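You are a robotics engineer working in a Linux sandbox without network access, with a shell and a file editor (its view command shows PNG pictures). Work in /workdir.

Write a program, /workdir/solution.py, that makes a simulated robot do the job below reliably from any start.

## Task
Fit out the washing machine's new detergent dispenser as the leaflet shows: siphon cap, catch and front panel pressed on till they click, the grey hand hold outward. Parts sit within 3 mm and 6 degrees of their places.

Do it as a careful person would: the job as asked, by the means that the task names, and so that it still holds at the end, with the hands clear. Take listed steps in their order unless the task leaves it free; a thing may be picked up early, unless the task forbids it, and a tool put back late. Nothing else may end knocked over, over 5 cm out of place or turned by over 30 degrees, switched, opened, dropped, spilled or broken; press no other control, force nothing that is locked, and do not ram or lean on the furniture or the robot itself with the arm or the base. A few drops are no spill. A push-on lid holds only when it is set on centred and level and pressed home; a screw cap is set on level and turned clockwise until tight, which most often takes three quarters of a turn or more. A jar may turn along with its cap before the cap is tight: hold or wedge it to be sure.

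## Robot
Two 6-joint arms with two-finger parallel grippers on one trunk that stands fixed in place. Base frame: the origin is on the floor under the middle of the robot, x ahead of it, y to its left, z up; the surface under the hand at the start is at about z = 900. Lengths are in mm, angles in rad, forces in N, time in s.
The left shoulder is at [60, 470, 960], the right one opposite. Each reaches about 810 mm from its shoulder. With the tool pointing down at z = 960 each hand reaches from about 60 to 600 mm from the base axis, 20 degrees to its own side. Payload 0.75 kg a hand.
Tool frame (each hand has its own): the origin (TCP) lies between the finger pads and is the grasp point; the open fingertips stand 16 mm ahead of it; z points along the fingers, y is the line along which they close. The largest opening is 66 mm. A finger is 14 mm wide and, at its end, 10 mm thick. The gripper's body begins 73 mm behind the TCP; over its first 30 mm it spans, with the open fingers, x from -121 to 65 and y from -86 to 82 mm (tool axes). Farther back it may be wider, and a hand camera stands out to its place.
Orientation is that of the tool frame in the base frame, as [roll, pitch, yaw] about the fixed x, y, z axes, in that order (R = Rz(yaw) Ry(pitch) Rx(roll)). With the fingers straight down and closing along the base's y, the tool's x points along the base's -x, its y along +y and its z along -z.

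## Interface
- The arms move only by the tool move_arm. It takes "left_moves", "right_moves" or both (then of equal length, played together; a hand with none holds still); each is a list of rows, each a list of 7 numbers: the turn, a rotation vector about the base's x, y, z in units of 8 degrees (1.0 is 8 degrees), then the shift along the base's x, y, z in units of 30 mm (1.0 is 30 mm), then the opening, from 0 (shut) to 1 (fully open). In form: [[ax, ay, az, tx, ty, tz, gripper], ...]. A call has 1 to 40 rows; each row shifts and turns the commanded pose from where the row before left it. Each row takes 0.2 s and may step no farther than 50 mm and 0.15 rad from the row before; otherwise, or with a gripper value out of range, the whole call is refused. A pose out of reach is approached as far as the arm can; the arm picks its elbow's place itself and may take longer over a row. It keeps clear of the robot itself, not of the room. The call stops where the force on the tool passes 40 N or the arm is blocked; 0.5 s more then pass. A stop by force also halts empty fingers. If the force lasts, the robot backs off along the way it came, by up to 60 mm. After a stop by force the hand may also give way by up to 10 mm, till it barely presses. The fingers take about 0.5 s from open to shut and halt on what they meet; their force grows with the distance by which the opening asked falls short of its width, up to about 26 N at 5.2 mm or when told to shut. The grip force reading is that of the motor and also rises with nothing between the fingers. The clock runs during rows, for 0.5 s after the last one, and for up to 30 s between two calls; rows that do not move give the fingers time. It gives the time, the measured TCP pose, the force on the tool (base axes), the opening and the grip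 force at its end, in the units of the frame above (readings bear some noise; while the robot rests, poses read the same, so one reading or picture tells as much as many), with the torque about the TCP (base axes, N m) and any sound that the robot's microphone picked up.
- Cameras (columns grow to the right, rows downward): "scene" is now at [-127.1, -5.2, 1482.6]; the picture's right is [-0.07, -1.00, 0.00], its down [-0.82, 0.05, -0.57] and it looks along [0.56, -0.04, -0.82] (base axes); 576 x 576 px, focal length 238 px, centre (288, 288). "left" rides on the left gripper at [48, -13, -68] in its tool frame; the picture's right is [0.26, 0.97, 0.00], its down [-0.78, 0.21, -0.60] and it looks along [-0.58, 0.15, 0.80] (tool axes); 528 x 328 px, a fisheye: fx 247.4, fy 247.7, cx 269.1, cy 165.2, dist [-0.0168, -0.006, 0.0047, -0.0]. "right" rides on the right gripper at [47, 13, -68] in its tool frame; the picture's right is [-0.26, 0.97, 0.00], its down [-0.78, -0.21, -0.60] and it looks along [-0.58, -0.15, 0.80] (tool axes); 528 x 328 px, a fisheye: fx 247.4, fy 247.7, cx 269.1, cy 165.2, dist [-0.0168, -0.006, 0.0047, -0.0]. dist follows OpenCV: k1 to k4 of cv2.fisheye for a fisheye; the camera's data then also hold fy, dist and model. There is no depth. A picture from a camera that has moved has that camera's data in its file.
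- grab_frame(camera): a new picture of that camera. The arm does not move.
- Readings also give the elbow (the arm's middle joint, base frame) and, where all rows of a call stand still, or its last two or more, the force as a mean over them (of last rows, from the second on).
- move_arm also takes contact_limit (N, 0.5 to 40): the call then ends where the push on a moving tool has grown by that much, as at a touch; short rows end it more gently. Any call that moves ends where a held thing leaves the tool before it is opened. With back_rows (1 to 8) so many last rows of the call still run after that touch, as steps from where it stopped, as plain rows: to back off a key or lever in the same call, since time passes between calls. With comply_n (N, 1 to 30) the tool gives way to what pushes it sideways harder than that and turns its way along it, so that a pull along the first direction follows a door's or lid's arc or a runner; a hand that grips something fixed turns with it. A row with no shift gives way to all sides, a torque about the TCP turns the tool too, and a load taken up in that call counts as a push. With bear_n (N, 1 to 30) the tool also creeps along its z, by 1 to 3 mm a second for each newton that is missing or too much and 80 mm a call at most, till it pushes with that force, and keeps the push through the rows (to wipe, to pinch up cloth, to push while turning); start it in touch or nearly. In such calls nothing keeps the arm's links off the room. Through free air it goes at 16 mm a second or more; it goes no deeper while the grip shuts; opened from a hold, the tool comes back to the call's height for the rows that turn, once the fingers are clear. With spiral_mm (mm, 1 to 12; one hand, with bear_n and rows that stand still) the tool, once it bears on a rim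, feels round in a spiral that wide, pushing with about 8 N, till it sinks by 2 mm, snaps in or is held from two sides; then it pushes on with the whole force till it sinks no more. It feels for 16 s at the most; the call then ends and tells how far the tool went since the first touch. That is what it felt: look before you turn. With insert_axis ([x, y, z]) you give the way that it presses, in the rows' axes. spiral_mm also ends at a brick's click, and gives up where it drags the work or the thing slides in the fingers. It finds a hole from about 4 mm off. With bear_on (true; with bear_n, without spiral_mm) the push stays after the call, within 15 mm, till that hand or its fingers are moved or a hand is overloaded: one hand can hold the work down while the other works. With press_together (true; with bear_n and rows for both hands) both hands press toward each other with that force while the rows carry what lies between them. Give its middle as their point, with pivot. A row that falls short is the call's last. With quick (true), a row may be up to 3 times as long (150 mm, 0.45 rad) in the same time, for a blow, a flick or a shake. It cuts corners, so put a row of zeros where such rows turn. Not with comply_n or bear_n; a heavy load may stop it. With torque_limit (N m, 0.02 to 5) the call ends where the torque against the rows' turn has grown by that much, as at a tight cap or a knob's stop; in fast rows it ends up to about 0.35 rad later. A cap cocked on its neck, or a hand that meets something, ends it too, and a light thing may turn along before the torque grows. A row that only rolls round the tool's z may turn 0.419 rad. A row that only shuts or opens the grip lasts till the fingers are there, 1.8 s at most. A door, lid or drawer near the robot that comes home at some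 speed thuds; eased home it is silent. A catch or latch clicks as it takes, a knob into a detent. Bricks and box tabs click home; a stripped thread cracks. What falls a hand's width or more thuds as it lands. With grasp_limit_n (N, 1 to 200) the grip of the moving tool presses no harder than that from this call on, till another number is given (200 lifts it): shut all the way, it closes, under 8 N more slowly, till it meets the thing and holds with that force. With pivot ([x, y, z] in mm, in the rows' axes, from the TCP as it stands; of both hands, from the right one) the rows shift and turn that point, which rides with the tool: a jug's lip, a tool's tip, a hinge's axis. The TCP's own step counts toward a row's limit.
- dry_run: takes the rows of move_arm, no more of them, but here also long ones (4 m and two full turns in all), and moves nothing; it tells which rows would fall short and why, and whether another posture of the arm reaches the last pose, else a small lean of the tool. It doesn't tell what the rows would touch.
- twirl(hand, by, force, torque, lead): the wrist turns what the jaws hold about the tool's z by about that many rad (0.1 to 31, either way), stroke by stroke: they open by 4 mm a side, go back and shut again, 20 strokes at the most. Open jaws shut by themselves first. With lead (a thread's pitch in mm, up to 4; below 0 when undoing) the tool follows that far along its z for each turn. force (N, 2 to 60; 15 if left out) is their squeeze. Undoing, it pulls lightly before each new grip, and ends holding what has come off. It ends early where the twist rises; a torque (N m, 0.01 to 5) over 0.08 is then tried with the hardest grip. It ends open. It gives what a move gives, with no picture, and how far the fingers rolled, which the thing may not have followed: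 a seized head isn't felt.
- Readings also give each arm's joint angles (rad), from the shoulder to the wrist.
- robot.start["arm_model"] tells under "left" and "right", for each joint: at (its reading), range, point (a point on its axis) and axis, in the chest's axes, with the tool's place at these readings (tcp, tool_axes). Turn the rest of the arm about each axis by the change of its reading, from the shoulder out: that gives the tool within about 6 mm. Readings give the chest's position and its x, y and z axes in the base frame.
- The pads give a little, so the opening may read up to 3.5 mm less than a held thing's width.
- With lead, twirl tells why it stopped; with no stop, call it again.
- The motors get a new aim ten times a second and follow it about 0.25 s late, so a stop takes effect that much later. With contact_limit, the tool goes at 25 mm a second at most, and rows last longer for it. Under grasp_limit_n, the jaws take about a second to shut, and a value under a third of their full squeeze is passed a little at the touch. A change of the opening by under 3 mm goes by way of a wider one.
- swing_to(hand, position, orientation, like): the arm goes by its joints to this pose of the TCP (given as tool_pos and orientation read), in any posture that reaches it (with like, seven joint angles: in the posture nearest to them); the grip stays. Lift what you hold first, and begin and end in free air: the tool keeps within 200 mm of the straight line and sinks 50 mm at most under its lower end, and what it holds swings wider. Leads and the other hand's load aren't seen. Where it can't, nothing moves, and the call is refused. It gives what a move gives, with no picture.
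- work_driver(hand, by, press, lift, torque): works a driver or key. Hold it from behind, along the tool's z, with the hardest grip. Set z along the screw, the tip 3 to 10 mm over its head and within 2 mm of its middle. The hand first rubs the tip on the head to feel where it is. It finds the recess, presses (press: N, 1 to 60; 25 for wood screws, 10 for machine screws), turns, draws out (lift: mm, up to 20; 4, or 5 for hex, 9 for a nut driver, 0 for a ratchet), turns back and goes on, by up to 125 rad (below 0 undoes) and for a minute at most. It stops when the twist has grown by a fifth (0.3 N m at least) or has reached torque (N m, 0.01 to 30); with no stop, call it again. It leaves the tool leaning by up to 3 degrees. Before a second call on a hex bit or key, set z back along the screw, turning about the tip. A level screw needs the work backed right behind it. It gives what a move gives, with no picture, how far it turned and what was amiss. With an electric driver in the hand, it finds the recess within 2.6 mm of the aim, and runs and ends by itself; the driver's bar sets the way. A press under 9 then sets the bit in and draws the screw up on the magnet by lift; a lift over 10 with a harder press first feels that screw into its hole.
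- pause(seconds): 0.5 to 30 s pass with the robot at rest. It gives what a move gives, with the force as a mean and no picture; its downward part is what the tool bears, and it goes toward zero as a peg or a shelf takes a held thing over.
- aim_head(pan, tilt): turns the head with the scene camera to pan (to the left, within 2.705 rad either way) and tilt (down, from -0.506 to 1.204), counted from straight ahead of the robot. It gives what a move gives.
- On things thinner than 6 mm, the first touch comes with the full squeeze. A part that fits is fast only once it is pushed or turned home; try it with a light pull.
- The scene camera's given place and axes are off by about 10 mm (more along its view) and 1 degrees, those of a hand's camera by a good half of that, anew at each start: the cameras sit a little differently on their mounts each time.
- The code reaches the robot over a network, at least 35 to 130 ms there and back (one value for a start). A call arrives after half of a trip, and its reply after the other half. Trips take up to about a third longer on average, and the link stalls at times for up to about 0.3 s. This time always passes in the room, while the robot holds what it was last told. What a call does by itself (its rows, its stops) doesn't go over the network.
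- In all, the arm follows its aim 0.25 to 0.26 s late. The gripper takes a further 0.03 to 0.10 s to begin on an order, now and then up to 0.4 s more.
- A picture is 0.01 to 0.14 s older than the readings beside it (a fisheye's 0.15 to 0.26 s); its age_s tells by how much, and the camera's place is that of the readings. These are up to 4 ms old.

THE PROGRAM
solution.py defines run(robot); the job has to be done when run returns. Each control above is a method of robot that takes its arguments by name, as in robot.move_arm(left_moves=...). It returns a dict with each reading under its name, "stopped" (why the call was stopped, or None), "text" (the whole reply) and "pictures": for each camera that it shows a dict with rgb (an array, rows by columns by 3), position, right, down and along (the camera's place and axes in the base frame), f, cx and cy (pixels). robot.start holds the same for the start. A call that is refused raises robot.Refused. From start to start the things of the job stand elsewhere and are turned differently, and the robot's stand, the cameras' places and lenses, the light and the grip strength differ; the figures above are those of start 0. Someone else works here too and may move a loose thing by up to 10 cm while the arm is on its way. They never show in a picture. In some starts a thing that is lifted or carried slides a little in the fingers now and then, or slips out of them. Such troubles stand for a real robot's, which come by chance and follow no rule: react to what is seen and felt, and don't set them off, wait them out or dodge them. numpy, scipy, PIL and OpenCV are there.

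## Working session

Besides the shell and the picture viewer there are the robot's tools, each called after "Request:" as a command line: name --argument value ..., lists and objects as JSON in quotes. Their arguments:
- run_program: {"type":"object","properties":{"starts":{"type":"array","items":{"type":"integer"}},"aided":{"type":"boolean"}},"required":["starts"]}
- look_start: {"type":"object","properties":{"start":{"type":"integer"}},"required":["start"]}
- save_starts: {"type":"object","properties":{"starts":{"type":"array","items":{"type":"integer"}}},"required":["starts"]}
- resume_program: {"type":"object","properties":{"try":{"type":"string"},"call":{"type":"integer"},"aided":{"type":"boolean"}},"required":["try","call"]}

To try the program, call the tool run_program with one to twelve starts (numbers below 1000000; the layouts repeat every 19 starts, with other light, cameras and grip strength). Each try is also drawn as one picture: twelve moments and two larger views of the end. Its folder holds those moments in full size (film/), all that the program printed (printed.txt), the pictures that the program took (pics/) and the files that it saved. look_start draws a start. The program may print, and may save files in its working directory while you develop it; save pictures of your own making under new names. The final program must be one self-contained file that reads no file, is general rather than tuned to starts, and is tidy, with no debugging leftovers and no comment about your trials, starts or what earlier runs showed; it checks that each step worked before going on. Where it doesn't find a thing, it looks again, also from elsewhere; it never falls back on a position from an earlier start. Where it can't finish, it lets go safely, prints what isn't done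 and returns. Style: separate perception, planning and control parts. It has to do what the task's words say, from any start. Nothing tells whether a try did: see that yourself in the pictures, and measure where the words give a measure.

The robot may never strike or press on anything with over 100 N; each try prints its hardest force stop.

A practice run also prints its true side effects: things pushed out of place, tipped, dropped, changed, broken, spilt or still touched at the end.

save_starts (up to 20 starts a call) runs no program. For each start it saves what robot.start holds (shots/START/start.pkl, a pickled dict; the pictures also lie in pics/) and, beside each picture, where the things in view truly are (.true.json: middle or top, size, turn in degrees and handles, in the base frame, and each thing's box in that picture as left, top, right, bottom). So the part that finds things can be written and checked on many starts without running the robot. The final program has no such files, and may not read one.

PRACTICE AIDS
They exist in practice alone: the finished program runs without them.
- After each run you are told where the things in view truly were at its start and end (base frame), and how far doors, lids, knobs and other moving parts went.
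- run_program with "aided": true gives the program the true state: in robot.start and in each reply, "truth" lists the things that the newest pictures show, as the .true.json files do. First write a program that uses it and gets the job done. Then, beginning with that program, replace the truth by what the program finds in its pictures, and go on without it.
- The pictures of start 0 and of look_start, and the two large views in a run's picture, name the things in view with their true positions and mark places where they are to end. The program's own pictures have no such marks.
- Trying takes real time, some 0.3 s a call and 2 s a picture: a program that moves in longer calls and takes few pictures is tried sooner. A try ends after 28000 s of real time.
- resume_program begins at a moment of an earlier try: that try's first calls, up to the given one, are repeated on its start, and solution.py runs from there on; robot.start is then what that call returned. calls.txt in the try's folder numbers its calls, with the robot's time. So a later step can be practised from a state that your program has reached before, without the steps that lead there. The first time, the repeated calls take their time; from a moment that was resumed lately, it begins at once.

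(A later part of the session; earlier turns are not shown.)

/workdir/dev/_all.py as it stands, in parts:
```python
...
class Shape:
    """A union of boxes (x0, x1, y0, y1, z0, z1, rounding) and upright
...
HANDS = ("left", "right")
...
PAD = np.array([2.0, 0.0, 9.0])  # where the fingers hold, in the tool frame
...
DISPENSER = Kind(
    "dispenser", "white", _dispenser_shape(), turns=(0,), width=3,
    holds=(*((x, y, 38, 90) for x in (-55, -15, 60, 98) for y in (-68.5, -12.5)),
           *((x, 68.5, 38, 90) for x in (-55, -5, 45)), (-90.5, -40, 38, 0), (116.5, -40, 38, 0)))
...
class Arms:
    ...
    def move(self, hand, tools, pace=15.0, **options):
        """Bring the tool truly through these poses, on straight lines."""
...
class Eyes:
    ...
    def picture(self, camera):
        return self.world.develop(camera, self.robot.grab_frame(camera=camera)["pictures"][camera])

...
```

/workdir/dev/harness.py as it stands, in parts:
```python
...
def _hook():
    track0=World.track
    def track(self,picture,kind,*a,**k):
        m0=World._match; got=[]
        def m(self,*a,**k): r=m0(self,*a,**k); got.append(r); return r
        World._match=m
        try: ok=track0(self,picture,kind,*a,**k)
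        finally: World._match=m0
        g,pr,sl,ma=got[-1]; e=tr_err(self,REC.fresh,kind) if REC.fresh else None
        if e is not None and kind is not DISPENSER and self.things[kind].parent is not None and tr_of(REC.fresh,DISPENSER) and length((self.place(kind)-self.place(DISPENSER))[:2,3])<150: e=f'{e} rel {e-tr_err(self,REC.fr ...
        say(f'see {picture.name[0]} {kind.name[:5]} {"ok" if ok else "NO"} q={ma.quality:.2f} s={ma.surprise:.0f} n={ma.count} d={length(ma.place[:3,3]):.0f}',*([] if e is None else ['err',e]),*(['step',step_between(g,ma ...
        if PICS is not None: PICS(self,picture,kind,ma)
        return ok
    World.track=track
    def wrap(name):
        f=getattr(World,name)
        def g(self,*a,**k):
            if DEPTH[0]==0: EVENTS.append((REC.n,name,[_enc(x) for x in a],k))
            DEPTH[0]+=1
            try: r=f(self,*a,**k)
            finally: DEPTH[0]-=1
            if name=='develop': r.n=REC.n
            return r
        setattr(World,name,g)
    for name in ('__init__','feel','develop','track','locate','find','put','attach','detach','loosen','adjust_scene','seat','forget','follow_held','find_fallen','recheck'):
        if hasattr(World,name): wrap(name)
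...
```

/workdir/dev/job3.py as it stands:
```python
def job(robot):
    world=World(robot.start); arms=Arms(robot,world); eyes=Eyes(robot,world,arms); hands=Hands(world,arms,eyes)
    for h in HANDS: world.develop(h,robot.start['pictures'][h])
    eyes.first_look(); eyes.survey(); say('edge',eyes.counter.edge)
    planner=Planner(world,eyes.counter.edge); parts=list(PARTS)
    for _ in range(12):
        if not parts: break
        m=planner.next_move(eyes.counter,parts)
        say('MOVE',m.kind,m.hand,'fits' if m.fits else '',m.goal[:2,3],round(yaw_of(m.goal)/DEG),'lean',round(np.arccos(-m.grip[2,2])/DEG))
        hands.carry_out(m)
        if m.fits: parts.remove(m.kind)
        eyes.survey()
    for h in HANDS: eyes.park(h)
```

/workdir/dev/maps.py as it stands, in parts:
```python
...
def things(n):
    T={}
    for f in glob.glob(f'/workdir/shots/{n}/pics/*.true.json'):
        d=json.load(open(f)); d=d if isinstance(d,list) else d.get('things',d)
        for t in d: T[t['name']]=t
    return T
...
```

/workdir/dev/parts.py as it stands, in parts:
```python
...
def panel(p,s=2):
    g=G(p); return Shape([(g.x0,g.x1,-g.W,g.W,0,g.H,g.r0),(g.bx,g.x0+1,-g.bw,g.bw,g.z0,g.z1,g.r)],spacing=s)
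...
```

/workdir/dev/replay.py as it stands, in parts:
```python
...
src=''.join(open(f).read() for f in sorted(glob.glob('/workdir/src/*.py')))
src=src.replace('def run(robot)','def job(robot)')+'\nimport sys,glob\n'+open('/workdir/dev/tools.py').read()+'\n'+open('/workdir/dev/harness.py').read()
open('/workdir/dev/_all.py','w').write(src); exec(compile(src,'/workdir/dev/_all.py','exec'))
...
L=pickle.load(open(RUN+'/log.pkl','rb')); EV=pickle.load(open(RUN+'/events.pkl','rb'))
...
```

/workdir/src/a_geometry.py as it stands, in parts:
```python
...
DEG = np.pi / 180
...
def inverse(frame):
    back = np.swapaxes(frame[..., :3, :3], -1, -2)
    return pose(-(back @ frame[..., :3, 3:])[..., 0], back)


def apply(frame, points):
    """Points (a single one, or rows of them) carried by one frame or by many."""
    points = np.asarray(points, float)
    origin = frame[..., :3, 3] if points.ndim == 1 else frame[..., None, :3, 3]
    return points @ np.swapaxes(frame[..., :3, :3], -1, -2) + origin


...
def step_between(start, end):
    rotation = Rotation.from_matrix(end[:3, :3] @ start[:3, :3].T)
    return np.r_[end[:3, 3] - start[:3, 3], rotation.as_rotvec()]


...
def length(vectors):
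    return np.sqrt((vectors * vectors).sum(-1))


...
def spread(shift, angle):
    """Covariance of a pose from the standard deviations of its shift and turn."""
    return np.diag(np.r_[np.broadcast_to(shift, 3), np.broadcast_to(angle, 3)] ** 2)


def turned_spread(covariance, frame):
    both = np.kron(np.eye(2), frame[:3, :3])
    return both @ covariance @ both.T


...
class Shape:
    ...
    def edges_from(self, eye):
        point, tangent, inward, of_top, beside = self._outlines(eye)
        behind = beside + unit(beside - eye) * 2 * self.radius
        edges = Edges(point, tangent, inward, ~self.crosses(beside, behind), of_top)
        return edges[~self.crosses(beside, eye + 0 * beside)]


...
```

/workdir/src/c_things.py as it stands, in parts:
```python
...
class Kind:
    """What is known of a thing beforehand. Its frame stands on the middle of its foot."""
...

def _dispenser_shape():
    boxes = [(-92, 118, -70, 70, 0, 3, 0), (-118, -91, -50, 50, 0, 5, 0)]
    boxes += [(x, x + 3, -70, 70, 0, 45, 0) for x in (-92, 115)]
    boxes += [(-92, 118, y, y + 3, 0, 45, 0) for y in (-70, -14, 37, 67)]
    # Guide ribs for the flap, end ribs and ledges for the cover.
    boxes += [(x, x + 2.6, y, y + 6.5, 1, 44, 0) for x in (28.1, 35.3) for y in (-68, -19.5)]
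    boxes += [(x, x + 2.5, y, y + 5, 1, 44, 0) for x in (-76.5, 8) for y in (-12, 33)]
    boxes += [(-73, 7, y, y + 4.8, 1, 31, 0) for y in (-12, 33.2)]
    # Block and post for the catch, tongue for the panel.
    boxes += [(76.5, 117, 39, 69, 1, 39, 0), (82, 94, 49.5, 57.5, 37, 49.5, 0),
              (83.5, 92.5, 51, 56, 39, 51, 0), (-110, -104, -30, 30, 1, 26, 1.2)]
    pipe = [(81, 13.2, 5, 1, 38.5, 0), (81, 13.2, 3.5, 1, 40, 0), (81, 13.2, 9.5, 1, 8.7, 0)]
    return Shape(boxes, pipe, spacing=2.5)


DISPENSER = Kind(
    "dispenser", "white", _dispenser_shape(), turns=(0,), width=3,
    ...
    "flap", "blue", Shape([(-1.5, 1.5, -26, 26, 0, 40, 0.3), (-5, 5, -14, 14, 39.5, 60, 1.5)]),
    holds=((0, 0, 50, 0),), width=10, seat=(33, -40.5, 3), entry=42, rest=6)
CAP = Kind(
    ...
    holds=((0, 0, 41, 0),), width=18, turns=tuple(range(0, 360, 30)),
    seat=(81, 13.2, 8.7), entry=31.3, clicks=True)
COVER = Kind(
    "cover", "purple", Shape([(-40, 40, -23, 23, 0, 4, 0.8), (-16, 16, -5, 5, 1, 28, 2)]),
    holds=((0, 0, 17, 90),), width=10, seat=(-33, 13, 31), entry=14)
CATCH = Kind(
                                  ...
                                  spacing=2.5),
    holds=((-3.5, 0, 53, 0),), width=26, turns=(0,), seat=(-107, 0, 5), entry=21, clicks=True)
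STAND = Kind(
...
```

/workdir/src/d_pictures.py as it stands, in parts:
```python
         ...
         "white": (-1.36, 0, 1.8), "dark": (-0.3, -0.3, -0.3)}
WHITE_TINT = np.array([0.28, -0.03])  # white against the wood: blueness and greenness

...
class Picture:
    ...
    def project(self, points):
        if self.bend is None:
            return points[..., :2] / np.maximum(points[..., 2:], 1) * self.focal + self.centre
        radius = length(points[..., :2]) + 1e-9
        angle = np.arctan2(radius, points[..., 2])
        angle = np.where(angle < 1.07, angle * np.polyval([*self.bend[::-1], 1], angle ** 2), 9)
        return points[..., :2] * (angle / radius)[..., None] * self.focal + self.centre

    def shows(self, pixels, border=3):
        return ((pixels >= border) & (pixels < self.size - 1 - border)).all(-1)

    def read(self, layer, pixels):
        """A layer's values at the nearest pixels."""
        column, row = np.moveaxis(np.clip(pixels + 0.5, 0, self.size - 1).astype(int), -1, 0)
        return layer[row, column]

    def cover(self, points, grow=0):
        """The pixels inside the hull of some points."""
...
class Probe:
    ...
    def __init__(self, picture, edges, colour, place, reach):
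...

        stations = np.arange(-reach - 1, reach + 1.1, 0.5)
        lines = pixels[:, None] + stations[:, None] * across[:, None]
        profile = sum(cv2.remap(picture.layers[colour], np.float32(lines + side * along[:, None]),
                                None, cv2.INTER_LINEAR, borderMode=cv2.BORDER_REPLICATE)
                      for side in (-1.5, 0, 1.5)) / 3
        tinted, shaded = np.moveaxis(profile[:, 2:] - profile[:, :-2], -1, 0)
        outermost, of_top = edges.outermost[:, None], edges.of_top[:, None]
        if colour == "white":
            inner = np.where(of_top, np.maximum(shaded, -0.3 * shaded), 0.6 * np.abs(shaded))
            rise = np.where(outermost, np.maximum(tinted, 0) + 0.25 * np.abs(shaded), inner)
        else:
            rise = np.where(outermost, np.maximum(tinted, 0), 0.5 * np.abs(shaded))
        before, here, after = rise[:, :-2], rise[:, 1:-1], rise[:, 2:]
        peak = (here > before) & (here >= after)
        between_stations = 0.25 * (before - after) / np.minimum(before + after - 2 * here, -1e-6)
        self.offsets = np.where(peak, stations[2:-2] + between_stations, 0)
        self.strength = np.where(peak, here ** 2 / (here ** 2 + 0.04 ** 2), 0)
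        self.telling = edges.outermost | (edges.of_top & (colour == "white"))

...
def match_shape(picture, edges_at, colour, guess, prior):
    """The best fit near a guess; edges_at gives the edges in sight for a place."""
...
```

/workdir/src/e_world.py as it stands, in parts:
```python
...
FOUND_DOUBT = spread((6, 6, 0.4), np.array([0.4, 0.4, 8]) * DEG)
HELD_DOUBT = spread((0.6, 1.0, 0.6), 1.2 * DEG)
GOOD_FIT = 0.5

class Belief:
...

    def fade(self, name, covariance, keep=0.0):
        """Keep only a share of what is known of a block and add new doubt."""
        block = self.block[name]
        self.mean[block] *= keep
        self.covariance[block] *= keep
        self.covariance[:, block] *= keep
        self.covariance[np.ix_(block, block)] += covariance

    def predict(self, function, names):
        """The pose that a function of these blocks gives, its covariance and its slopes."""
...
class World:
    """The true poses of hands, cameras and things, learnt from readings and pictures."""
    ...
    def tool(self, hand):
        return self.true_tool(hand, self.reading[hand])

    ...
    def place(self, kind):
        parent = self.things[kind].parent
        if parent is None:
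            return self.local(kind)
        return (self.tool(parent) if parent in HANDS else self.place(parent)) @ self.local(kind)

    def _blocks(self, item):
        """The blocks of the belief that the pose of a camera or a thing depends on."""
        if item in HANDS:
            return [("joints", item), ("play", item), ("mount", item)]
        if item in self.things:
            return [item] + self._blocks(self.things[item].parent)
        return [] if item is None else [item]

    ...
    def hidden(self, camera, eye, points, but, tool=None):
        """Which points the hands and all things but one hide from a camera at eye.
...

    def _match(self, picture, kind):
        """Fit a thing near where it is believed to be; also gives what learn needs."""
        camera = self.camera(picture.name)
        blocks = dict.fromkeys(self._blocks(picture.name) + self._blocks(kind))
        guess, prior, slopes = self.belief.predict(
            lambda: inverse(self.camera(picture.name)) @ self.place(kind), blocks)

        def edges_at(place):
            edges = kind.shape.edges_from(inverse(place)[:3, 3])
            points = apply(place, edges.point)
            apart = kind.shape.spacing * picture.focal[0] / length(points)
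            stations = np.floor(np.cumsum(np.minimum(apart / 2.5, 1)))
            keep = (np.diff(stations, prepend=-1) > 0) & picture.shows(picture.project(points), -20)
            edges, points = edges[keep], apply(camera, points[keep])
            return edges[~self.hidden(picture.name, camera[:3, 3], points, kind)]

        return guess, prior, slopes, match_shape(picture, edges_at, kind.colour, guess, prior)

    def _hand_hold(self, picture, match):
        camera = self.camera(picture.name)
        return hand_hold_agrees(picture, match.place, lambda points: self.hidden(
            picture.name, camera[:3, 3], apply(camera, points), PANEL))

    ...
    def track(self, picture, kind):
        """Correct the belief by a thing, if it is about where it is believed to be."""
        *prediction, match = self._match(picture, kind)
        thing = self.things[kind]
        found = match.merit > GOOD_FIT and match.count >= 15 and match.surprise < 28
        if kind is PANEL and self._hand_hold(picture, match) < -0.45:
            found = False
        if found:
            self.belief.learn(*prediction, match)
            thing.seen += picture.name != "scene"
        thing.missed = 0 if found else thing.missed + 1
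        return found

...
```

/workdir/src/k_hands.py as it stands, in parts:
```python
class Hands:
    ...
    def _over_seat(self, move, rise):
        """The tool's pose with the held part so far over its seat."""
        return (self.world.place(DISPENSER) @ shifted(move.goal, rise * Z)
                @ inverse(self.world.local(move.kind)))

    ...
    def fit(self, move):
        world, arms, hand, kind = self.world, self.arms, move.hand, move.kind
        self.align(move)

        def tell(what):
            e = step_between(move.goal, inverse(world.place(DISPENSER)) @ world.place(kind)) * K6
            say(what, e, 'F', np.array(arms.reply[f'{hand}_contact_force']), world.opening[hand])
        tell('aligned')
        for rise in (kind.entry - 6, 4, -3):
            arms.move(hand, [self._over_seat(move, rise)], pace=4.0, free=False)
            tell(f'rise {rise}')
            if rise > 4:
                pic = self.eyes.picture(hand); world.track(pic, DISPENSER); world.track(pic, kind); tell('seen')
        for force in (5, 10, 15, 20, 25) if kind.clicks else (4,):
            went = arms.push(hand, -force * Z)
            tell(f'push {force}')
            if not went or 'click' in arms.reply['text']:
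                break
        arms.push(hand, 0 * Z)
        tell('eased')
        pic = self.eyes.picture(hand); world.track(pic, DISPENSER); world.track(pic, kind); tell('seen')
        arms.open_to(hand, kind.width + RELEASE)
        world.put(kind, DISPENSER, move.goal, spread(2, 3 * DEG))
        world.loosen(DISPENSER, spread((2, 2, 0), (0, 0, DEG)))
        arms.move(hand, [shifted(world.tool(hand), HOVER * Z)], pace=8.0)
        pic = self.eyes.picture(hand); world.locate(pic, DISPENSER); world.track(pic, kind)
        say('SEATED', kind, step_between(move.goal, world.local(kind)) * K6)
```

View /workdir/view/a.png

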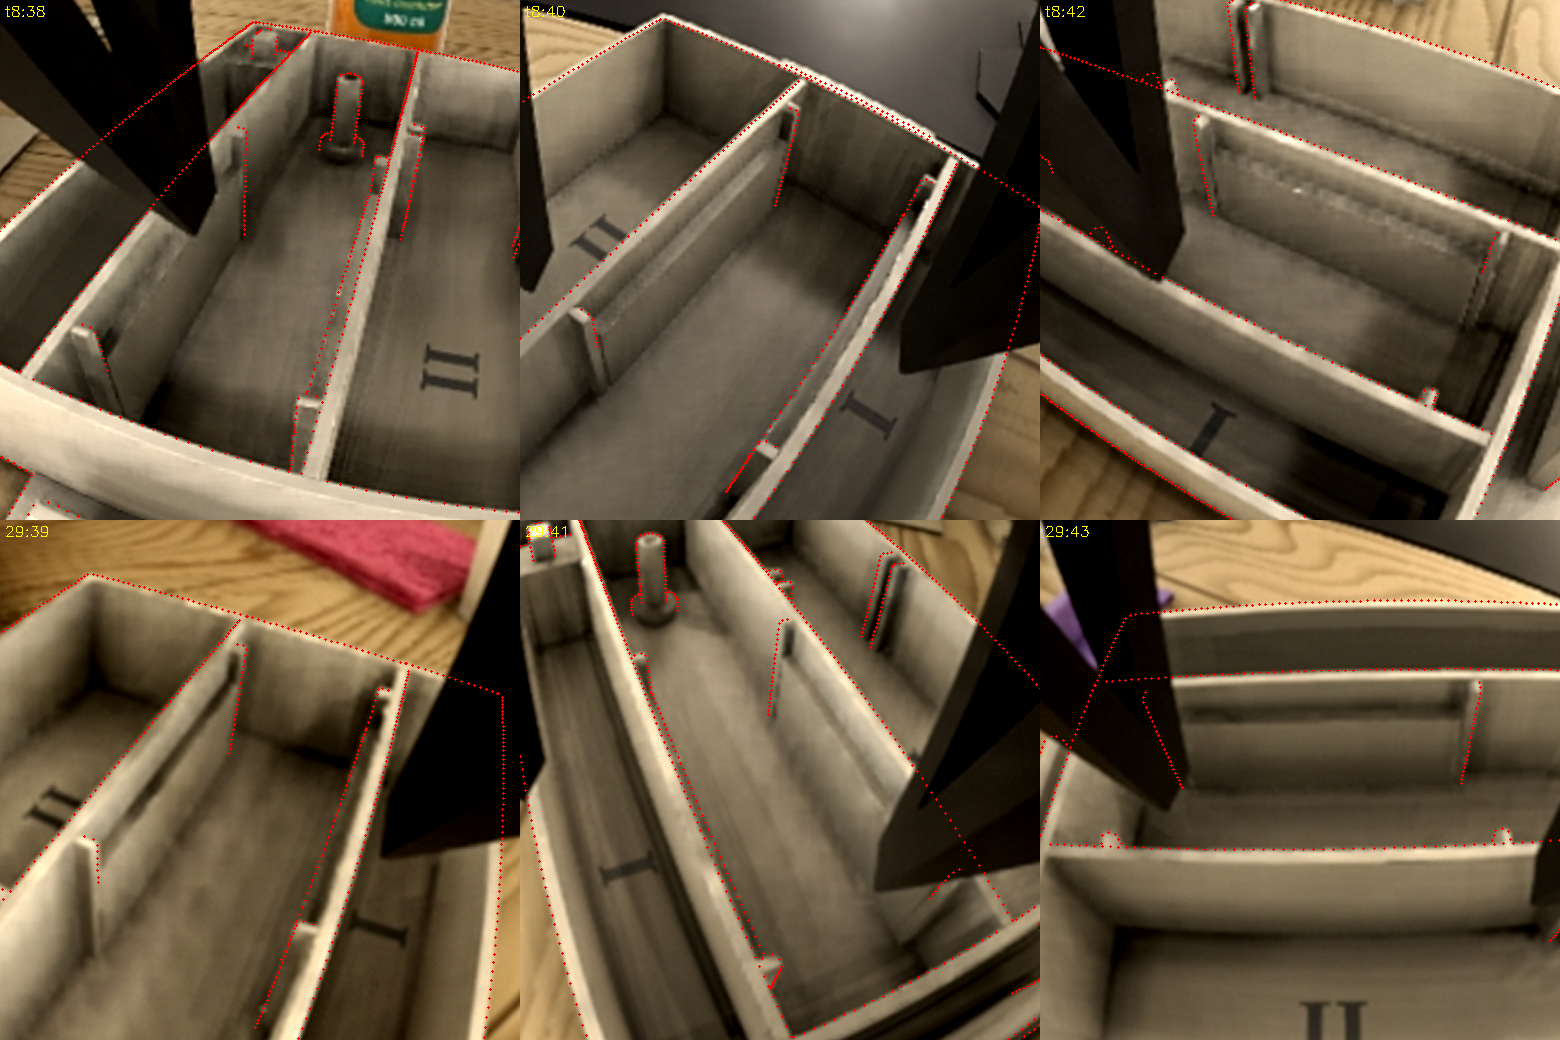

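```bash
cd /workdir; python3 - <<'EOF'
import re
p='src/c_things.py'; s=open(p).read()
a=s.index('def _dispenser_shape'); b=s.index('DISPENSER = Kind(')
s=s[:a]+'''def _dispenser_shape():
    boxes = [(-92, 118, -70, 70, 0, 3, 0), (-118, -91, -50, 50, 0, 5.2, 0)]
    boxes += [(x, x + 3.2, -70, 70, 0, 45.2, 0.5) for x in (-92, 114.8)]
    boxes += [(-92, 118, y, y + 3.2, 0, 45.2, 0.5) for y in (-70, -14, 36.9, 66.8)]
    # Guide ribs for the flap, end ribs and ledges for the cover.
    boxes += [(x, x + 3, y, y + 7, 1, 44, 0) for x in (27.8, 35.1) for y in (-68.3, -19.4)]
    boxes += [(x, x + 2.5, y, y + 5, 1, 44, 0) for x in (-75.5, 9.2) for y in (-12, 33)]
    boxes += [(-74, 10, y, y + 5.3, 1, 30.5, 0) for y in (-12, 32.7)]
    # Block and post for the catch, tongue for the panel.
    boxes += [(77, 99, 39, 69, 1, 39.2, 0), (81.8, 94.2, 49.4, 57.6, 30, 51, 2.4),
              (-111, -105, -30, 30, 1, 34.7, 1.1)]
    return Shape(boxes, [(81, 13.4, 5.1, 1, 39.7, 1.7), (81, 13.4, 9.5, 1, 9, 0)], spacing=2.5)


'''+s[b:]
s=s.replace('seat=(33, -40.5, 3), entry=42','seat=(33, -40.5, 4), entry=41').replace('seat=(81, 13.2, 8.7), entry=31.3','seat=(81, 13.4, 9), entry=31')
s=s.replace('seat=(-33, 13, 31), entry=14','seat=(-32, 13.1, 30.5), entry=14.5').replace('seat=(-107, 0, 5), entry=21','seat=(-108, 0, 5), entry=30')
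open(p,'w').write(s)
p='src/d_pictures.py'; s=open(p).read()
s=s.replace("rise = np.where(outermost, np.maximum(tinted, 0), 0.5 * np.abs(shaded))","rise = np.where(outermost, np.maximum(tinted, 0) + LUM * np.abs(shaded), 0.5 * np.abs(shaded))")
s=s.replace("WHITE_TINT =","LUM = 0.35\nWHITE_TINT =",1)
open(p,'w').write(s)
EOF
for l in 0 0.35; do echo "LUM=$l" > /tmp/x$l.py; (python3 dev/replay.py 010_start1 -x /tmp/x$l.py > /tmp/o$l.txt &) ; done; sleep 45; grep -E "see [lr]" /tmp/o0.txt | tail -42 | cut -c1-130; echo; grep -E "see [lr]" /tmp/o0.35.txt | tail -42| cut -c1-130
```

```text
[10 t=38] see r sipho ok q=0.86 s=0 n=62 d=269 err [0.7 5.3 0. 0. ]
[10 t=38] see r flap ok q=0.84 s=1 n=83 d=234 err [1.3 3.2 -0.2 1.1]
[12 t=45] see r catch ok q=0.82 s=1 n=62 d=213 err [2.7 2.4 -0.1 1. ]
[12 t=45] see r sipho ok q=0.87 s=1 n=67 d=251 err [-0.6 4. 0.1 0. ]
[16 t=60] see r cover ok q=0.88 s=1 n=202 d=165 err [5. -1.8 0.2 -0.1]
[18 t=62] see r cover ok q=0.89 s=1 n=190 d=130 err [5.1 -1.8 0.2 -0. ]
[21 t=65] see r cover ok q=0.87 s=1 n=161 d=107 err [5. -1.8 0.2 0. ]
[24 t=69] see r cover ok q=0.85 s=1 n=142 d=106 err [4.2 -1.3 1.9 0. ]
[26 t=74] see r cover ok q=0.85 s=0 n=143 d=106 err [3.7 -3.2 3.1 -0.3]
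[32 t=83] see r cover ok q=0.87 s=3 n=182 d=134 err [3.4 -4.3 0.1 0.1]
[35 t=90] see r front ok q=0.91 s=0 n=132 d=208 err [4.1 -1.3 0.1 -0.2]
[37 t=91] see r front ok q=0.91 s=1 n=125 d=167 err [4.1 -1.3 0.1 -0.3]
[40 t=94] see r front ok q=0.85 s=1 n=123 d=140 err [4.1 -1.4 0. -0.3]
[43 t=98] see r front ok q=0.83 s=3 n=158 d=140 err [3.7 -0.3 0.2 -0.4]
[45 t=104] see r front ok q=0.64 s=3 n=122 d=140 err [5. -2. 1.6 0.2]
[51 t=112] see r front ok q=0.78 s=1 n=128 d=172 err [3.1 -1.5 0.1 -0.1]
[55 t=122] see l dispe ok q=0.93 s=3 n=605 d=215 err [5.2 -1.7 0. 0.1]
[57 t=124] see l dispe ok q=0.91 s=1 n=572 d=184 err [5.1 -1.6 0. 0.1]
[63 t=130] see l dispe ok q=0.85 s=0 n=506 d=167 err [5. -1.6 0. 0.2]
[69 t=143] see l dispe ok q=0.89 s=2 n=482 d=184 err [3.9 -1.8 -0. 0.3]
[73 t=155] see r flap ok q=0.84 s=1 n=89 d=200 err [3.6 -1.2 -0.3 -0.1]
[75 t=157] see r flap ok q=0.86 s=1 n=91 d=166 err [3.8 -1.3 -0.3 -0. ]
[78 t=160] see r flap ok q=0.85 s=2 n=92 d=137 err [4. -1.4 -0.4 -0. ]
[81 t=164] see r flap ok q=0.73 s=0 n=104 d=136 err [3.4 -1.2 -0.4 -0.1]
[83 t=167] see r dispe ok q=0.93 s=3 n=689 d=222 err [3.7 -1. 0.1 0.3]
[83 t=167] see r flap ok q=0.72 s=1 n=104 d=136 err [4.6 -1.7 -2. 0.4] rel [0.9 -0.7 -2. 0.1]
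[89 t=173] see r dispe ok q=0.94 s=0 n=646 d=207 err [3.6 -1. 0.1 0.3]
[89 t=173] see r flap ok q=0.73 s=0 n=104 d=136 err [4.7 -1.6 -2.6 0. ] rel [1.1 -0.7 -2.6 -0.2]
[94 t=178] see r dispe ok q=0.93 s=0 n=620 d=199 err [3.6 -0.9 0.1 0.3]
[94 t=178] see r flap ok q=0.74 s=0 n=101 d=136 err [4.9 -0.9 -2.3 0.2] rel [1.3 0. -2.3 -0. ]
[96 t=179] see r dispe ok q=0.93 s=0 n=605 d=192 err [3.6 -0.9 0.1 0.3]
[96 t=179] see r flap ok q=0.73 s=1 n=93 d=137 err [4.9 -1.5 -2.2 0.2] rel [1.3 -0.6 -2.2 -0. ]
[101 t=186] see r dispe ok q=0.91 s=4 n=503 d=160 err [4.1 -0.9 0.1 0.2]
[101 t=186] see r flap ok q=0.76 s=0 n=42 d=136 err [6.4 -1.2 -2.7 0.7] rel [2.3 -0.3 -2.7 0.5]
[104 t=190] see r dispe ok q=0.94 s=0 n=583 d=187 err [4. -1. 0.1 0.1]
[104 t=190] see r flap ok q=0.86 s=1 n=69 d=166 err [5.3 -1.4 -2.6 0.2] rel [1.3 -0.4 -2.7 0.1]
[107 t=197] see r sipho ok q=0.72 s=2 n=92 d=196 err [3.6 -2. 0.1 0. ]
[109 t=198] see r sipho ok q=0.67 s=1 n=104 d=156 err [3.5 -1.9 0.2 0. ]
[112 t=202] see r sipho ok q=0.64 s=0 n=104 d=128 err [3.5 -1.9 0.2 0. ]
[115 t=206] see r sipho ok q=0.57 s=1 n=88 d=127 err [3.2 -1.4 0.3 0. ]
[117 t=214] see r dispe ok q=0.85 s=0 n=429 d=227 err [4. -1.4 0. -0. ]
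[117 t=214] see r sipho NO q=0.48 s=0 n=89 d=127 err [4.2 -2.4 1.9 0. ] rel [0.2 -0.9 1.8 0. ]

[10 t=38] see r sipho ok q=0.87 s=0 n=62 d=269 err [0.7 6.7 0. 0. ]
[10 t=38] see r flap ok q=0.87 s=1 n=84 d=234 err [1.3 4.7 -0.2 1. ]
[12 t=45] see r catch ok q=0.86 s=1 n=62 d=213 err [3.7 3. -0.1 1. ]
[12 t=45] see r sipho ok q=0.88 s=1 n=67 d=251 err [-0.5 5.1 0.1 0. ]
[16 t=60] see r cover ok q=0.90 s=2 n=202 d=165 err [6.1 -1.3 0.2 -0.1]
[18 t=62] see r cover ok q=0.90 s=1 n=189 d=130 err [6.1 -1.4 0.2 -0.1]
[21 t=65] see r cover ok q=0.88 s=1 n=161 d=107 err [5.9 -1.4 0.2 -0. ]
[24 t=69] see r cover ok q=0.87 s=1 n=143 d=106 err [5. -1. 1.9 -0. ]
[26 t=74] see r cover ok q=0.86 s=0 n=143 d=106 err [4.3 -3.3 3.2 -0.3]
[32 t=83] see r cover ok q=0.90 s=3 n=182 d=134 err [4.2 -4.5 0.1 0.1]
[35 t=90] see r front ok q=0.91 s=0 n=132 d=208 err [4.8 -1.1 0.1 -0.3]
[37 t=91] see r front ok q=0.91 s=1 n=125 d=167 err [4.8 -1.2 0.1 -0.3]
[40 t=94] see r front ok q=0.85 s=1 n=123 d=140 err [4.8 -1.2 0.1 -0.3]
[43 t=98] see r front ok q=0.83 s=3 n=157 d=140 err [4.4 -0.2 0.2 -0.4]
[45 t=104] see r front ok q=0.64 s=3 n=122 d=140 err [5.6 -2.1 1.7 0.2]
[51 t=112] see r front ok q=0.78 s=1 n=128 d=172 err [3.7 -1.6 0.1 -0.2]
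[55 t=122] see l dispe ok q=0.93 s=5 n=605 d=215 err [7.1 -1.1 0. -0.1]
[57 t=124] see l dispe ok q=0.91 s=1 n=571 d=184 err [6.9 -1.1 0. -0. ]
[63 t=130] see l dispe ok q=0.85 s=0 n=506 d=167 err [6.8 -1.1 0. -0. ]
[69 t=143] see l dispe ok q=0.89 s=3 n=482 d=184 err [5.6 -1.3 -0. 0.3]
[73 t=155] see r flap ok q=0.89 s=1 n=90 d=200 err [4.1 -0.7 -0.2 -0.2]
[75 t=157] see r flap ok q=0.88 s=1 n=96 d=166 err [4.3 -0.8 -0.3 -0.1]
[78 t=160] see r flap ok q=0.88 s=2 n=96 d=137 err [4.4 -0.9 -0.3 -0.1]
[81 t=164] see r flap ok q=0.85 s=0 n=103 d=136 err [3.9 -0.8 -0.3 -0.1]
[83 t=167] see r dispe ok q=0.93 s=3 n=690 d=222 err [4.7 -0.7 0. 0.2]
[83 t=167] see r flap ok q=0.84 s=0 n=103 d=136 err [5.4 -1.3 -1.9 0.4] rel [0.7 -0.6 -2. 0.2]
[89 t=173] see r dispe ok q=0.94 s=0 n=645 d=207 err [4.6 -0.7 0. 0.2]
[89 t=173] see r flap ok q=0.84 s=0 n=103 d=136 err [5.4 -1.3 -2.4 0.1] rel [0.8 -0.5 -2.4 -0.2]
[94 t=178] see r dispe ok q=0.93 s=0 n=619 d=199 err [4.6 -0.7 0. 0.2]
[94 t=178] see r flap ok q=0.85 s=0 n=103 d=136 err [5.7 -0.5 -2. 0.3] rel [1.1 0.2 -2.1 0. ]
[96 t=179] see r dispe ok q=0.93 s=0 n=605 d=192 err [4.6 -0.6 0. 0.2]
[96 t=179] see r flap ok q=0.85 s=0 n=98 d=136 err [5.7 -1.1 -1.8 0.3] rel [1.1 -0.4 -1.8 0.1]
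[101 t=186] see r dispe ok q=0.91 s=4 n=503 d=160 err [5.1 -0.7 0.1 0.1]
[101 t=186] see r flap ok q=0.84 s=0 n=51 d=136 err [7.2 -0.8 -2.3 0.8] rel [2.1 -0.1 -2.3 0.6]
[104 t=190] see r dispe ok q=0.94 s=0 n=583 d=187 err [4.9 -0.7 0.1 0. ]
[104 t=190] see r flap ok q=0.87 s=0 n=69 d=166 err [5.9 -1. -2.1 0.1] rel [1. -0.2 -2.2 0. ]
[107 t=197] see r sipho ok q=0.73 s=2 n=92 d=195 err [4.2 -1.8 0.2 0. ]
[109 t=198] see r sipho ok q=0.71 s=1 n=104 d=156 err [4.2 -1.8 0.2 0. ]
[112 t=202] see r sipho ok q=0.74 s=0 n=104 d=128 err [4.1 -1.7 0.2 0. ]
[115 t=206] see r sipho ok q=0.68 s=2 n=90 d=126 err [3.9 -1.2 0.6 0. ]
[117 t=214] see r dispe ok q=0.85 s=1 n=429 d=227 err [4.8 -1.2 -0. -0.1]
[117 t=214] see r sipho ok q=0.58 s=1 n=90 d=126 err [5. -2.4 2.4 0. ] rel [0.2 -1.2 2.4 0.1]
```

```bash
cd /workdir; python3 - <<'EOF'
p='src/d_pictures.py'; s=open(p).read()
s=s.replace("LUM = 0.35\n","").replace("""        if colour == "white":
            inner = np.where(of_top, np.maximum(shaded, -0.3 * shaded), 0.6 * np.abs(shaded))
            rise = np.where(outermost, np.maximum(tinted, 0) + 0.25 * np.abs(shaded), inner)
        else:
            rise = np.where(outermost, np.maximum(tinted, 0) + LUM * np.abs(shaded), 0.5 * np.abs(shaded))
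""","""        lit_top = of_top & (colour == "white")
        inner = np.where(lit_top, np.maximum(shaded, -0.3 * shaded), 0.6 * np.abs(shaded))
        rise = np.where(outermost, np.maximum(tinted, 0) + 0.3 * np.abs(shaded), inner)
""")
open(p,'w').write(s)

p='src/a_geometry.py'; s=open(p).read()
s=s.replace('''def turned_spread(''','''def levered_spread(covariance, lever):
    """The covariance of a pose that rides at the end of a lever on a pose with this one."""
    carry = np.eye(6)
    carry[:3, 3:] = np.cross(lever, np.eye(3))
    return carry @ covariance @ carry.T


def turned_spread(''')
open(p,'w').write(s)

p='src/e_world.py'; s=open(p).read()
s=s.replace('''HELD_DOUBT = spread((0.6, 1.0, 0.6), 1.2 * DEG)
''','''HELD_DOUBT = spread((0.7, 0.7, 1.0), 1.2 * DEG)  # at the pads, in the tool's axes
SLID_DOUBT = spread((3, 0.7, 5), np.array([1.2, 10, 1.2]) * DEG)
''')
a=s.index('    def _match(self, picture, kind):'); b=s.index('    def _hand_hold(')
s=s[:a]+'''    def _edges(self, picture, kind, place):
        """The edges that a picture should show of a thing at a place before its camera."""
        camera = self.camera(picture.name)
        edges = kind.shape.edges_from(inverse(place)[:3, 3])
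        points = apply(place, edges.point)
        apart = kind.shape.spacing * picture.focal[0] / length(points)
        stations = np.floor(np.cumsum(np.minimum(apart / 2.5, 1)))
        keep = (np.diff(stations, prepend=-1) > 0) & picture.shows(picture.project(points), -20)
        edges, points = edges[keep], apply(camera, points[keep])
        return edges[~self.hidden(picture.name, camera[:3, 3], points, kind)]

    def _fit(self, picture, kind, guess, prior):
        return match_shape(picture, functools.partial(self._edges, picture, kind), kind.colour,
                           guess, prior)

    def _match(self, picture, kind):
        """Fit a thing near where it is believed to be; also gives what learn needs."""
        blocks = dict.fromkeys(self._blocks(picture.name) + self._blocks(kind))
        guess, prior, slopes = self.belief.predict(
            lambda: inverse(self.camera(picture.name)) @ self.place(kind), blocks)
        return guess, prior, slopes, self._fit(picture, kind, guess, prior)

    def follow_held(self, picture, kind):
        """See how a part lies in the fingers now; False if it isn't there. Each look starts
        from how it was gripped or last slid, as the same view again tells nothing new."""
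        thing = self.things[kind]
        from_tool = inverse(self.camera(picture.name)) @ self.tool(thing.parent)

        def fit(doubt):
            prior = turned_spread(levered_spread(doubt, thing.anchor[:3, 3] - PAD), from_tool)
            return self._fit(picture, kind, from_tool @ thing.anchor, prior)

        match = fit(HELD_DOUBT)
        if match.merit < 0.8 or match.surprise > 5:
            slid = fit(SLID_DOUBT)
            if slid.merit > max(match.merit + 0.04, GOOD_FIT):
                match, thing.anchor = slid, inverse(from_tool) @ slid.place
        self.belief.set(kind, step_between(thing.anchor, inverse(from_tool) @ match.place))
        self.last=match
        return match.merit > 0.7 * GOOD_FIT

'''+s[b:]
s=s.replace('''    def fade(self''','''    def set(self, name, step):
        self.mean[self.block[name]] = step

    def fade(self''')
s=s.replace('''        *prediction, match = self._match(picture, kind)
        thing = self.things[kind]
''','''        thing = self.things[kind]
        if thing.parent in HANDS and kind is not DISPENSER:
            return self.follow_held(picture, kind)
        *prediction, match = self._match(picture, kind)
''')
open(p,'w').write(s)

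p='dev/harness.py'; s=open(p).read()
s=s.replace("g,pr,sl,ma=got[-1]; e=","g,pr,sl,ma=got[-1] if got else (inverse(self.camera(picture.name))@self.tool(self.things[kind].parent)@A0,0,0,self.last)\n        e=")
s=s.replace("m0=World._match; got=[]","m0=World._match; got=[]; A0=self.things[kind].anchor")
s=s.replace("if ma.surprise>8 else","if ma.surprise>8 or self.things[kind].anchor is not A0 else")
s=s.replace("'follow_held',","")
open(p,'w').write(s)

p='src/k_hands.py'; s=open(p).read()
s=s.replace('''        for rise in (kind.entry - 6, 4, -3):
            arms.move(hand, [self._over_seat(move, rise)], pace=4.0, free=False)
            tell(f'rise {rise}')
            if rise > 4:
''','''        for rise in (kind.entry + 2, kind.entry - 1, kind.entry - 6, 4, -2):
            arms.move(hand, [self._over_seat(move, rise)], pace=4.0, free=rise > kind.entry)
            tell(f'rise {rise}')
            if rise == kind.entry - 6:
''')
open(p,'w').write(s)
EOF
python3 - <<'EOF'
import numpy as np
exec(open('/workdir/dev/core.py').read())
# check the lever sign
C=np.zeros((6,6)); C[4,4]=1; L=levered_spread(C,np.array([0,0,10.])); print(L[0,4], np.cross([0,1,0],[0,0,10.]))
EOF
python3 dev/replay.py 010_start1 | grep -E "see [lr]" | tail -42 | cut -c1-150 | grep -vE "dispe"; python3 dev/build.py dev/job3.py
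```

```text
10.0 [10.  0.  0.]
[10 t=38] see r sipho ok q=0.87 s=0 n=62 d=268 err [0.6 6.7 0. 0. ]
[10 t=38] see r flap ok q=0.87 s=1 n=84 d=234 err [1.2 4.7 -0.2 1. ]
[12 t=45] see r catch ok q=0.85 s=1 n=62 d=213 err [3.7 3. -0.1 0.9]
[12 t=45] see r sipho ok q=0.88 s=1 n=67 d=251 err [-0.5 5.1 0.1 0. ]
[16 t=60] see r cover ok q=0.90 s=2 n=202 d=165 err [6.8 -2. 0.2 -0.2]
[18 t=62] see r cover ok q=0.90 s=1 n=189 d=130 err [6.7 -2. 0.2 -0.2]
[21 t=65] see r cover ok q=0.88 s=1 n=161 d=107 err [6.6 -2.1 0.2 -0.1]
[24 t=69] see r cover ok q=0.87 s=1 n=143 d=106 err [5.6 -1.6 2.1 -0.1]
[26 t=74] see r cover ok q=0.86 s=1 n=143 d=106 err [4.5 -4. 3.2 -0.3]
[32 t=83] see r cover ok q=0.90 s=3 n=182 d=134 err [4.3 -5.2 0.1 0. ]
[35 t=90] see r front ok q=0.91 s=0 n=132 d=208 err [5.4 -1.8 0.1 -0.4]
[37 t=91] see r front ok q=0.91 s=1 n=125 d=167 err [5.3 -1.8 0.1 -0.4]
[40 t=94] see r front ok q=0.86 s=1 n=123 d=140 err [5.3 -1.8 0.1 -0.4]
[43 t=98] see r front ok q=0.83 s=3 n=161 d=140 err [5.9 -0.8 -0.2 -0.5]
[45 t=104] see r front ok q=0.76 s=2 n=161 d=141 err [5. -3.3 1.3 0.3]
[51 t=112] see r front ok q=0.80 s=1 n=128 d=172 err [3.5 -2.2 0.1 -0.2]
[73 t=155] see r flap ok q=0.86 s=1 n=97 d=200 err [4.3 -1.1 -0.2 -0.3]
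[75 t=157] see r flap ok q=0.87 s=1 n=98 d=166 err [4.5 -1.2 -0.3 -0.2]
[78 t=160] see r flap ok q=0.87 s=2 n=98 d=137 err [4.6 -1.4 -0.3 -0.2]
[81 t=164] see r flap ok q=0.84 s=1 n=103 d=136 err [4.3 -1.3 -0.1 -0.3]
[83 t=167] see r flap ok q=0.83 s=1 n=102 d=136 err [5.9 -1.4 -1.7 0.2] rel [0.7 -0.4 -1.7 0.2]
[89 t=173] see r flap ok q=0.83 s=1 n=103 d=136 err [5.9 -1.4 -2.2 -0.2] rel [0.8 -0.4 -2.3 -0.2]
[94 t=178] see r flap ok q=0.84 s=1 n=103 d=136 err [6.1 -0.7 -1.8 0. ] rel [1. 0.2 -1.8 -0. ]
[96 t=179] see r flap ok q=0.85 s=1 n=99 d=136 err [5.7 -1.3 -1.5 -0.1] rel [0.6 -0.4 -1.5 -0.1]
[101 t=186] see r flap ok q=0.84 s=1 n=51 d=136 err [7.6 -1.2 -1.9 0.1] rel [2. -0.3 -1.9 0.2]
[104 t=190] see r flap ok q=0.87 s=0 n=69 d=166 err [6.4 -1.2 -2.2 -0.1] rel [1. -0.2 -2.3 0. ]
[107 t=197] see r sipho ok q=0.73 s=2 n=92 d=195 err [4.4 -2.4 0.2 0. ]
[109 t=198] see r sipho ok q=0.71 s=0 n=104 d=156 err [4.4 -2.4 0.2 0. ]
[112 t=202] see r sipho ok q=0.73 s=0 n=104 d=128 err [4.4 -2.3 0.2 0. ]
[115 t=206] see r sipho ok q=0.68 s=1 n=89 d=126 err [4.1 -2. 0.8 0. ]
[117 t=214] see r sipho ok q=0.59 s=1 n=90 d=126 err [5.3 -2.7 2.6 0. ] rel [0.1 -1.2 2.6 0.2]
1898 lines
```

Request:
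run_program --starts '[1]' --aided true

```text
start 1: the program ran to its end; ended at 294 s after 172 calls; force stops 1, the hardest at 41 N; side effects: none; picture: runs/012_start1/film.png
truly, at the start (base frame, mm): white detergent dispenser middle [417.0, 104.0, 925.0], turned -45.0 degrees; blue liquid flap middle [366.0, -316.0, 936.0], turned -99.0 degrees; purple softener cover middle [423.0, -107.0, 914.0], turned 11.0 degrees; blue siphon cap middle [461.0, -296.0, 926.0], turned -82.0 degrees; green release catch middle [428.0, -482.0, 911.0], turned 95.0 degrees; dispenser front panel middle [418.0, -173.0, 934.0], turned -87.0 degrees; flap stand middle [366.0, -316.0, 911.0], turned -99.0 degrees; oven mode dial middle [249.0, -360.0, 798.0], turned to 0.0 degrees (shut 0.0, open 270.0); floor spray bottle head middle [639.0, 167.0, 1036.0], turned -78.0 degrees; floor spray bottle trigger middle [632.0, 197.0, 1114.0], turned to -0.0 degrees (shut 0.0, open 20.0); floor spray bottle middle [640.0, 160.0, 1003.0], turned -78.0 degrees; top drawer middle [506.0, 35.0, 772.0], slid to 0.0 (shut 0.0, open 475.0); sponge middle [630.0, -370.0, 916.0]
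truly, at the end (base frame, mm): white detergent dispenser middle [364.0, -112.0, 925.0], turned -89.0 degrees; blue liquid flap middle [325.0, -147.0, 934.0], turned 91.0 degrees; purple softener cover middle [505.0, -453.0, 914.0], turned -30.0 degrees; blue siphon cap middle [380.0, -193.0, 936.0], turned 157.0 degrees; green release catch middle [428.0, -482.0, 911.0], turned 95.0 degrees; dispenser front panel middle [318.0, -447.0, 934.0], turned 180.0 degrees; flap stand middle [366.0, -316.0, 911.0], turned -99.0 degrees; sponge middle [630.0, -370.0, 916.0]; leaflet middle [419.0, 564.0, 1033.0], turned -92.0 degrees; oven mode dial middle [249.0, -360.0, 798.0], turned to 0.0 degrees (shut 0.0, open 270.0); teaspoon middle [615.0, -660.0, 907.0], turned 82.0 degrees; microfibre cloth middle [700.0, -130.0, 906.0]; tall vase middle [800.0, -531.0, 1078.0], turned -90.0 degrees; oven temperature dial middle [249.0, -700.0, 798.0], turned to 0.0 degrees (shut 0.0, open 260.0)
truly, parts that move: oven mode dial turns from 0 (shut) to 270 (open) degrees: 0 at the start, 0 to 0 on the way, 0 at the end; floor spray bottle trigger turns from 0 (shut) to 20 (open) degrees: -0 at the start, -0 to -0 on the way, -0 at the end; top drawer slides from 0 (shut) to 475 (open) mm: 0 at the start, 0 to 0 on the way, 0 at the end; oven temperature dial turns from 0 (shut) to 260 (open) degrees: 0 at the start, 0 to 0 on the way, 0 at the end; second drawer slides from 0 (shut) to 475 (open) mm: 0 at the start, 0 to 0 on the way, 0 at the end
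    ~~~~~~~~~^^^^^^  File "solution.py", line 1690, in take    self.eyes.confirm(hand, kind)    ~~~~~~~~~~~~~~~~~^^^^^^^^^^^^  File "solution.py", line 1646, in confirm    raise Setback(f"the {kind} is not where it was")<run_path>.Setback: the cover is not where it was
cpu 55
```

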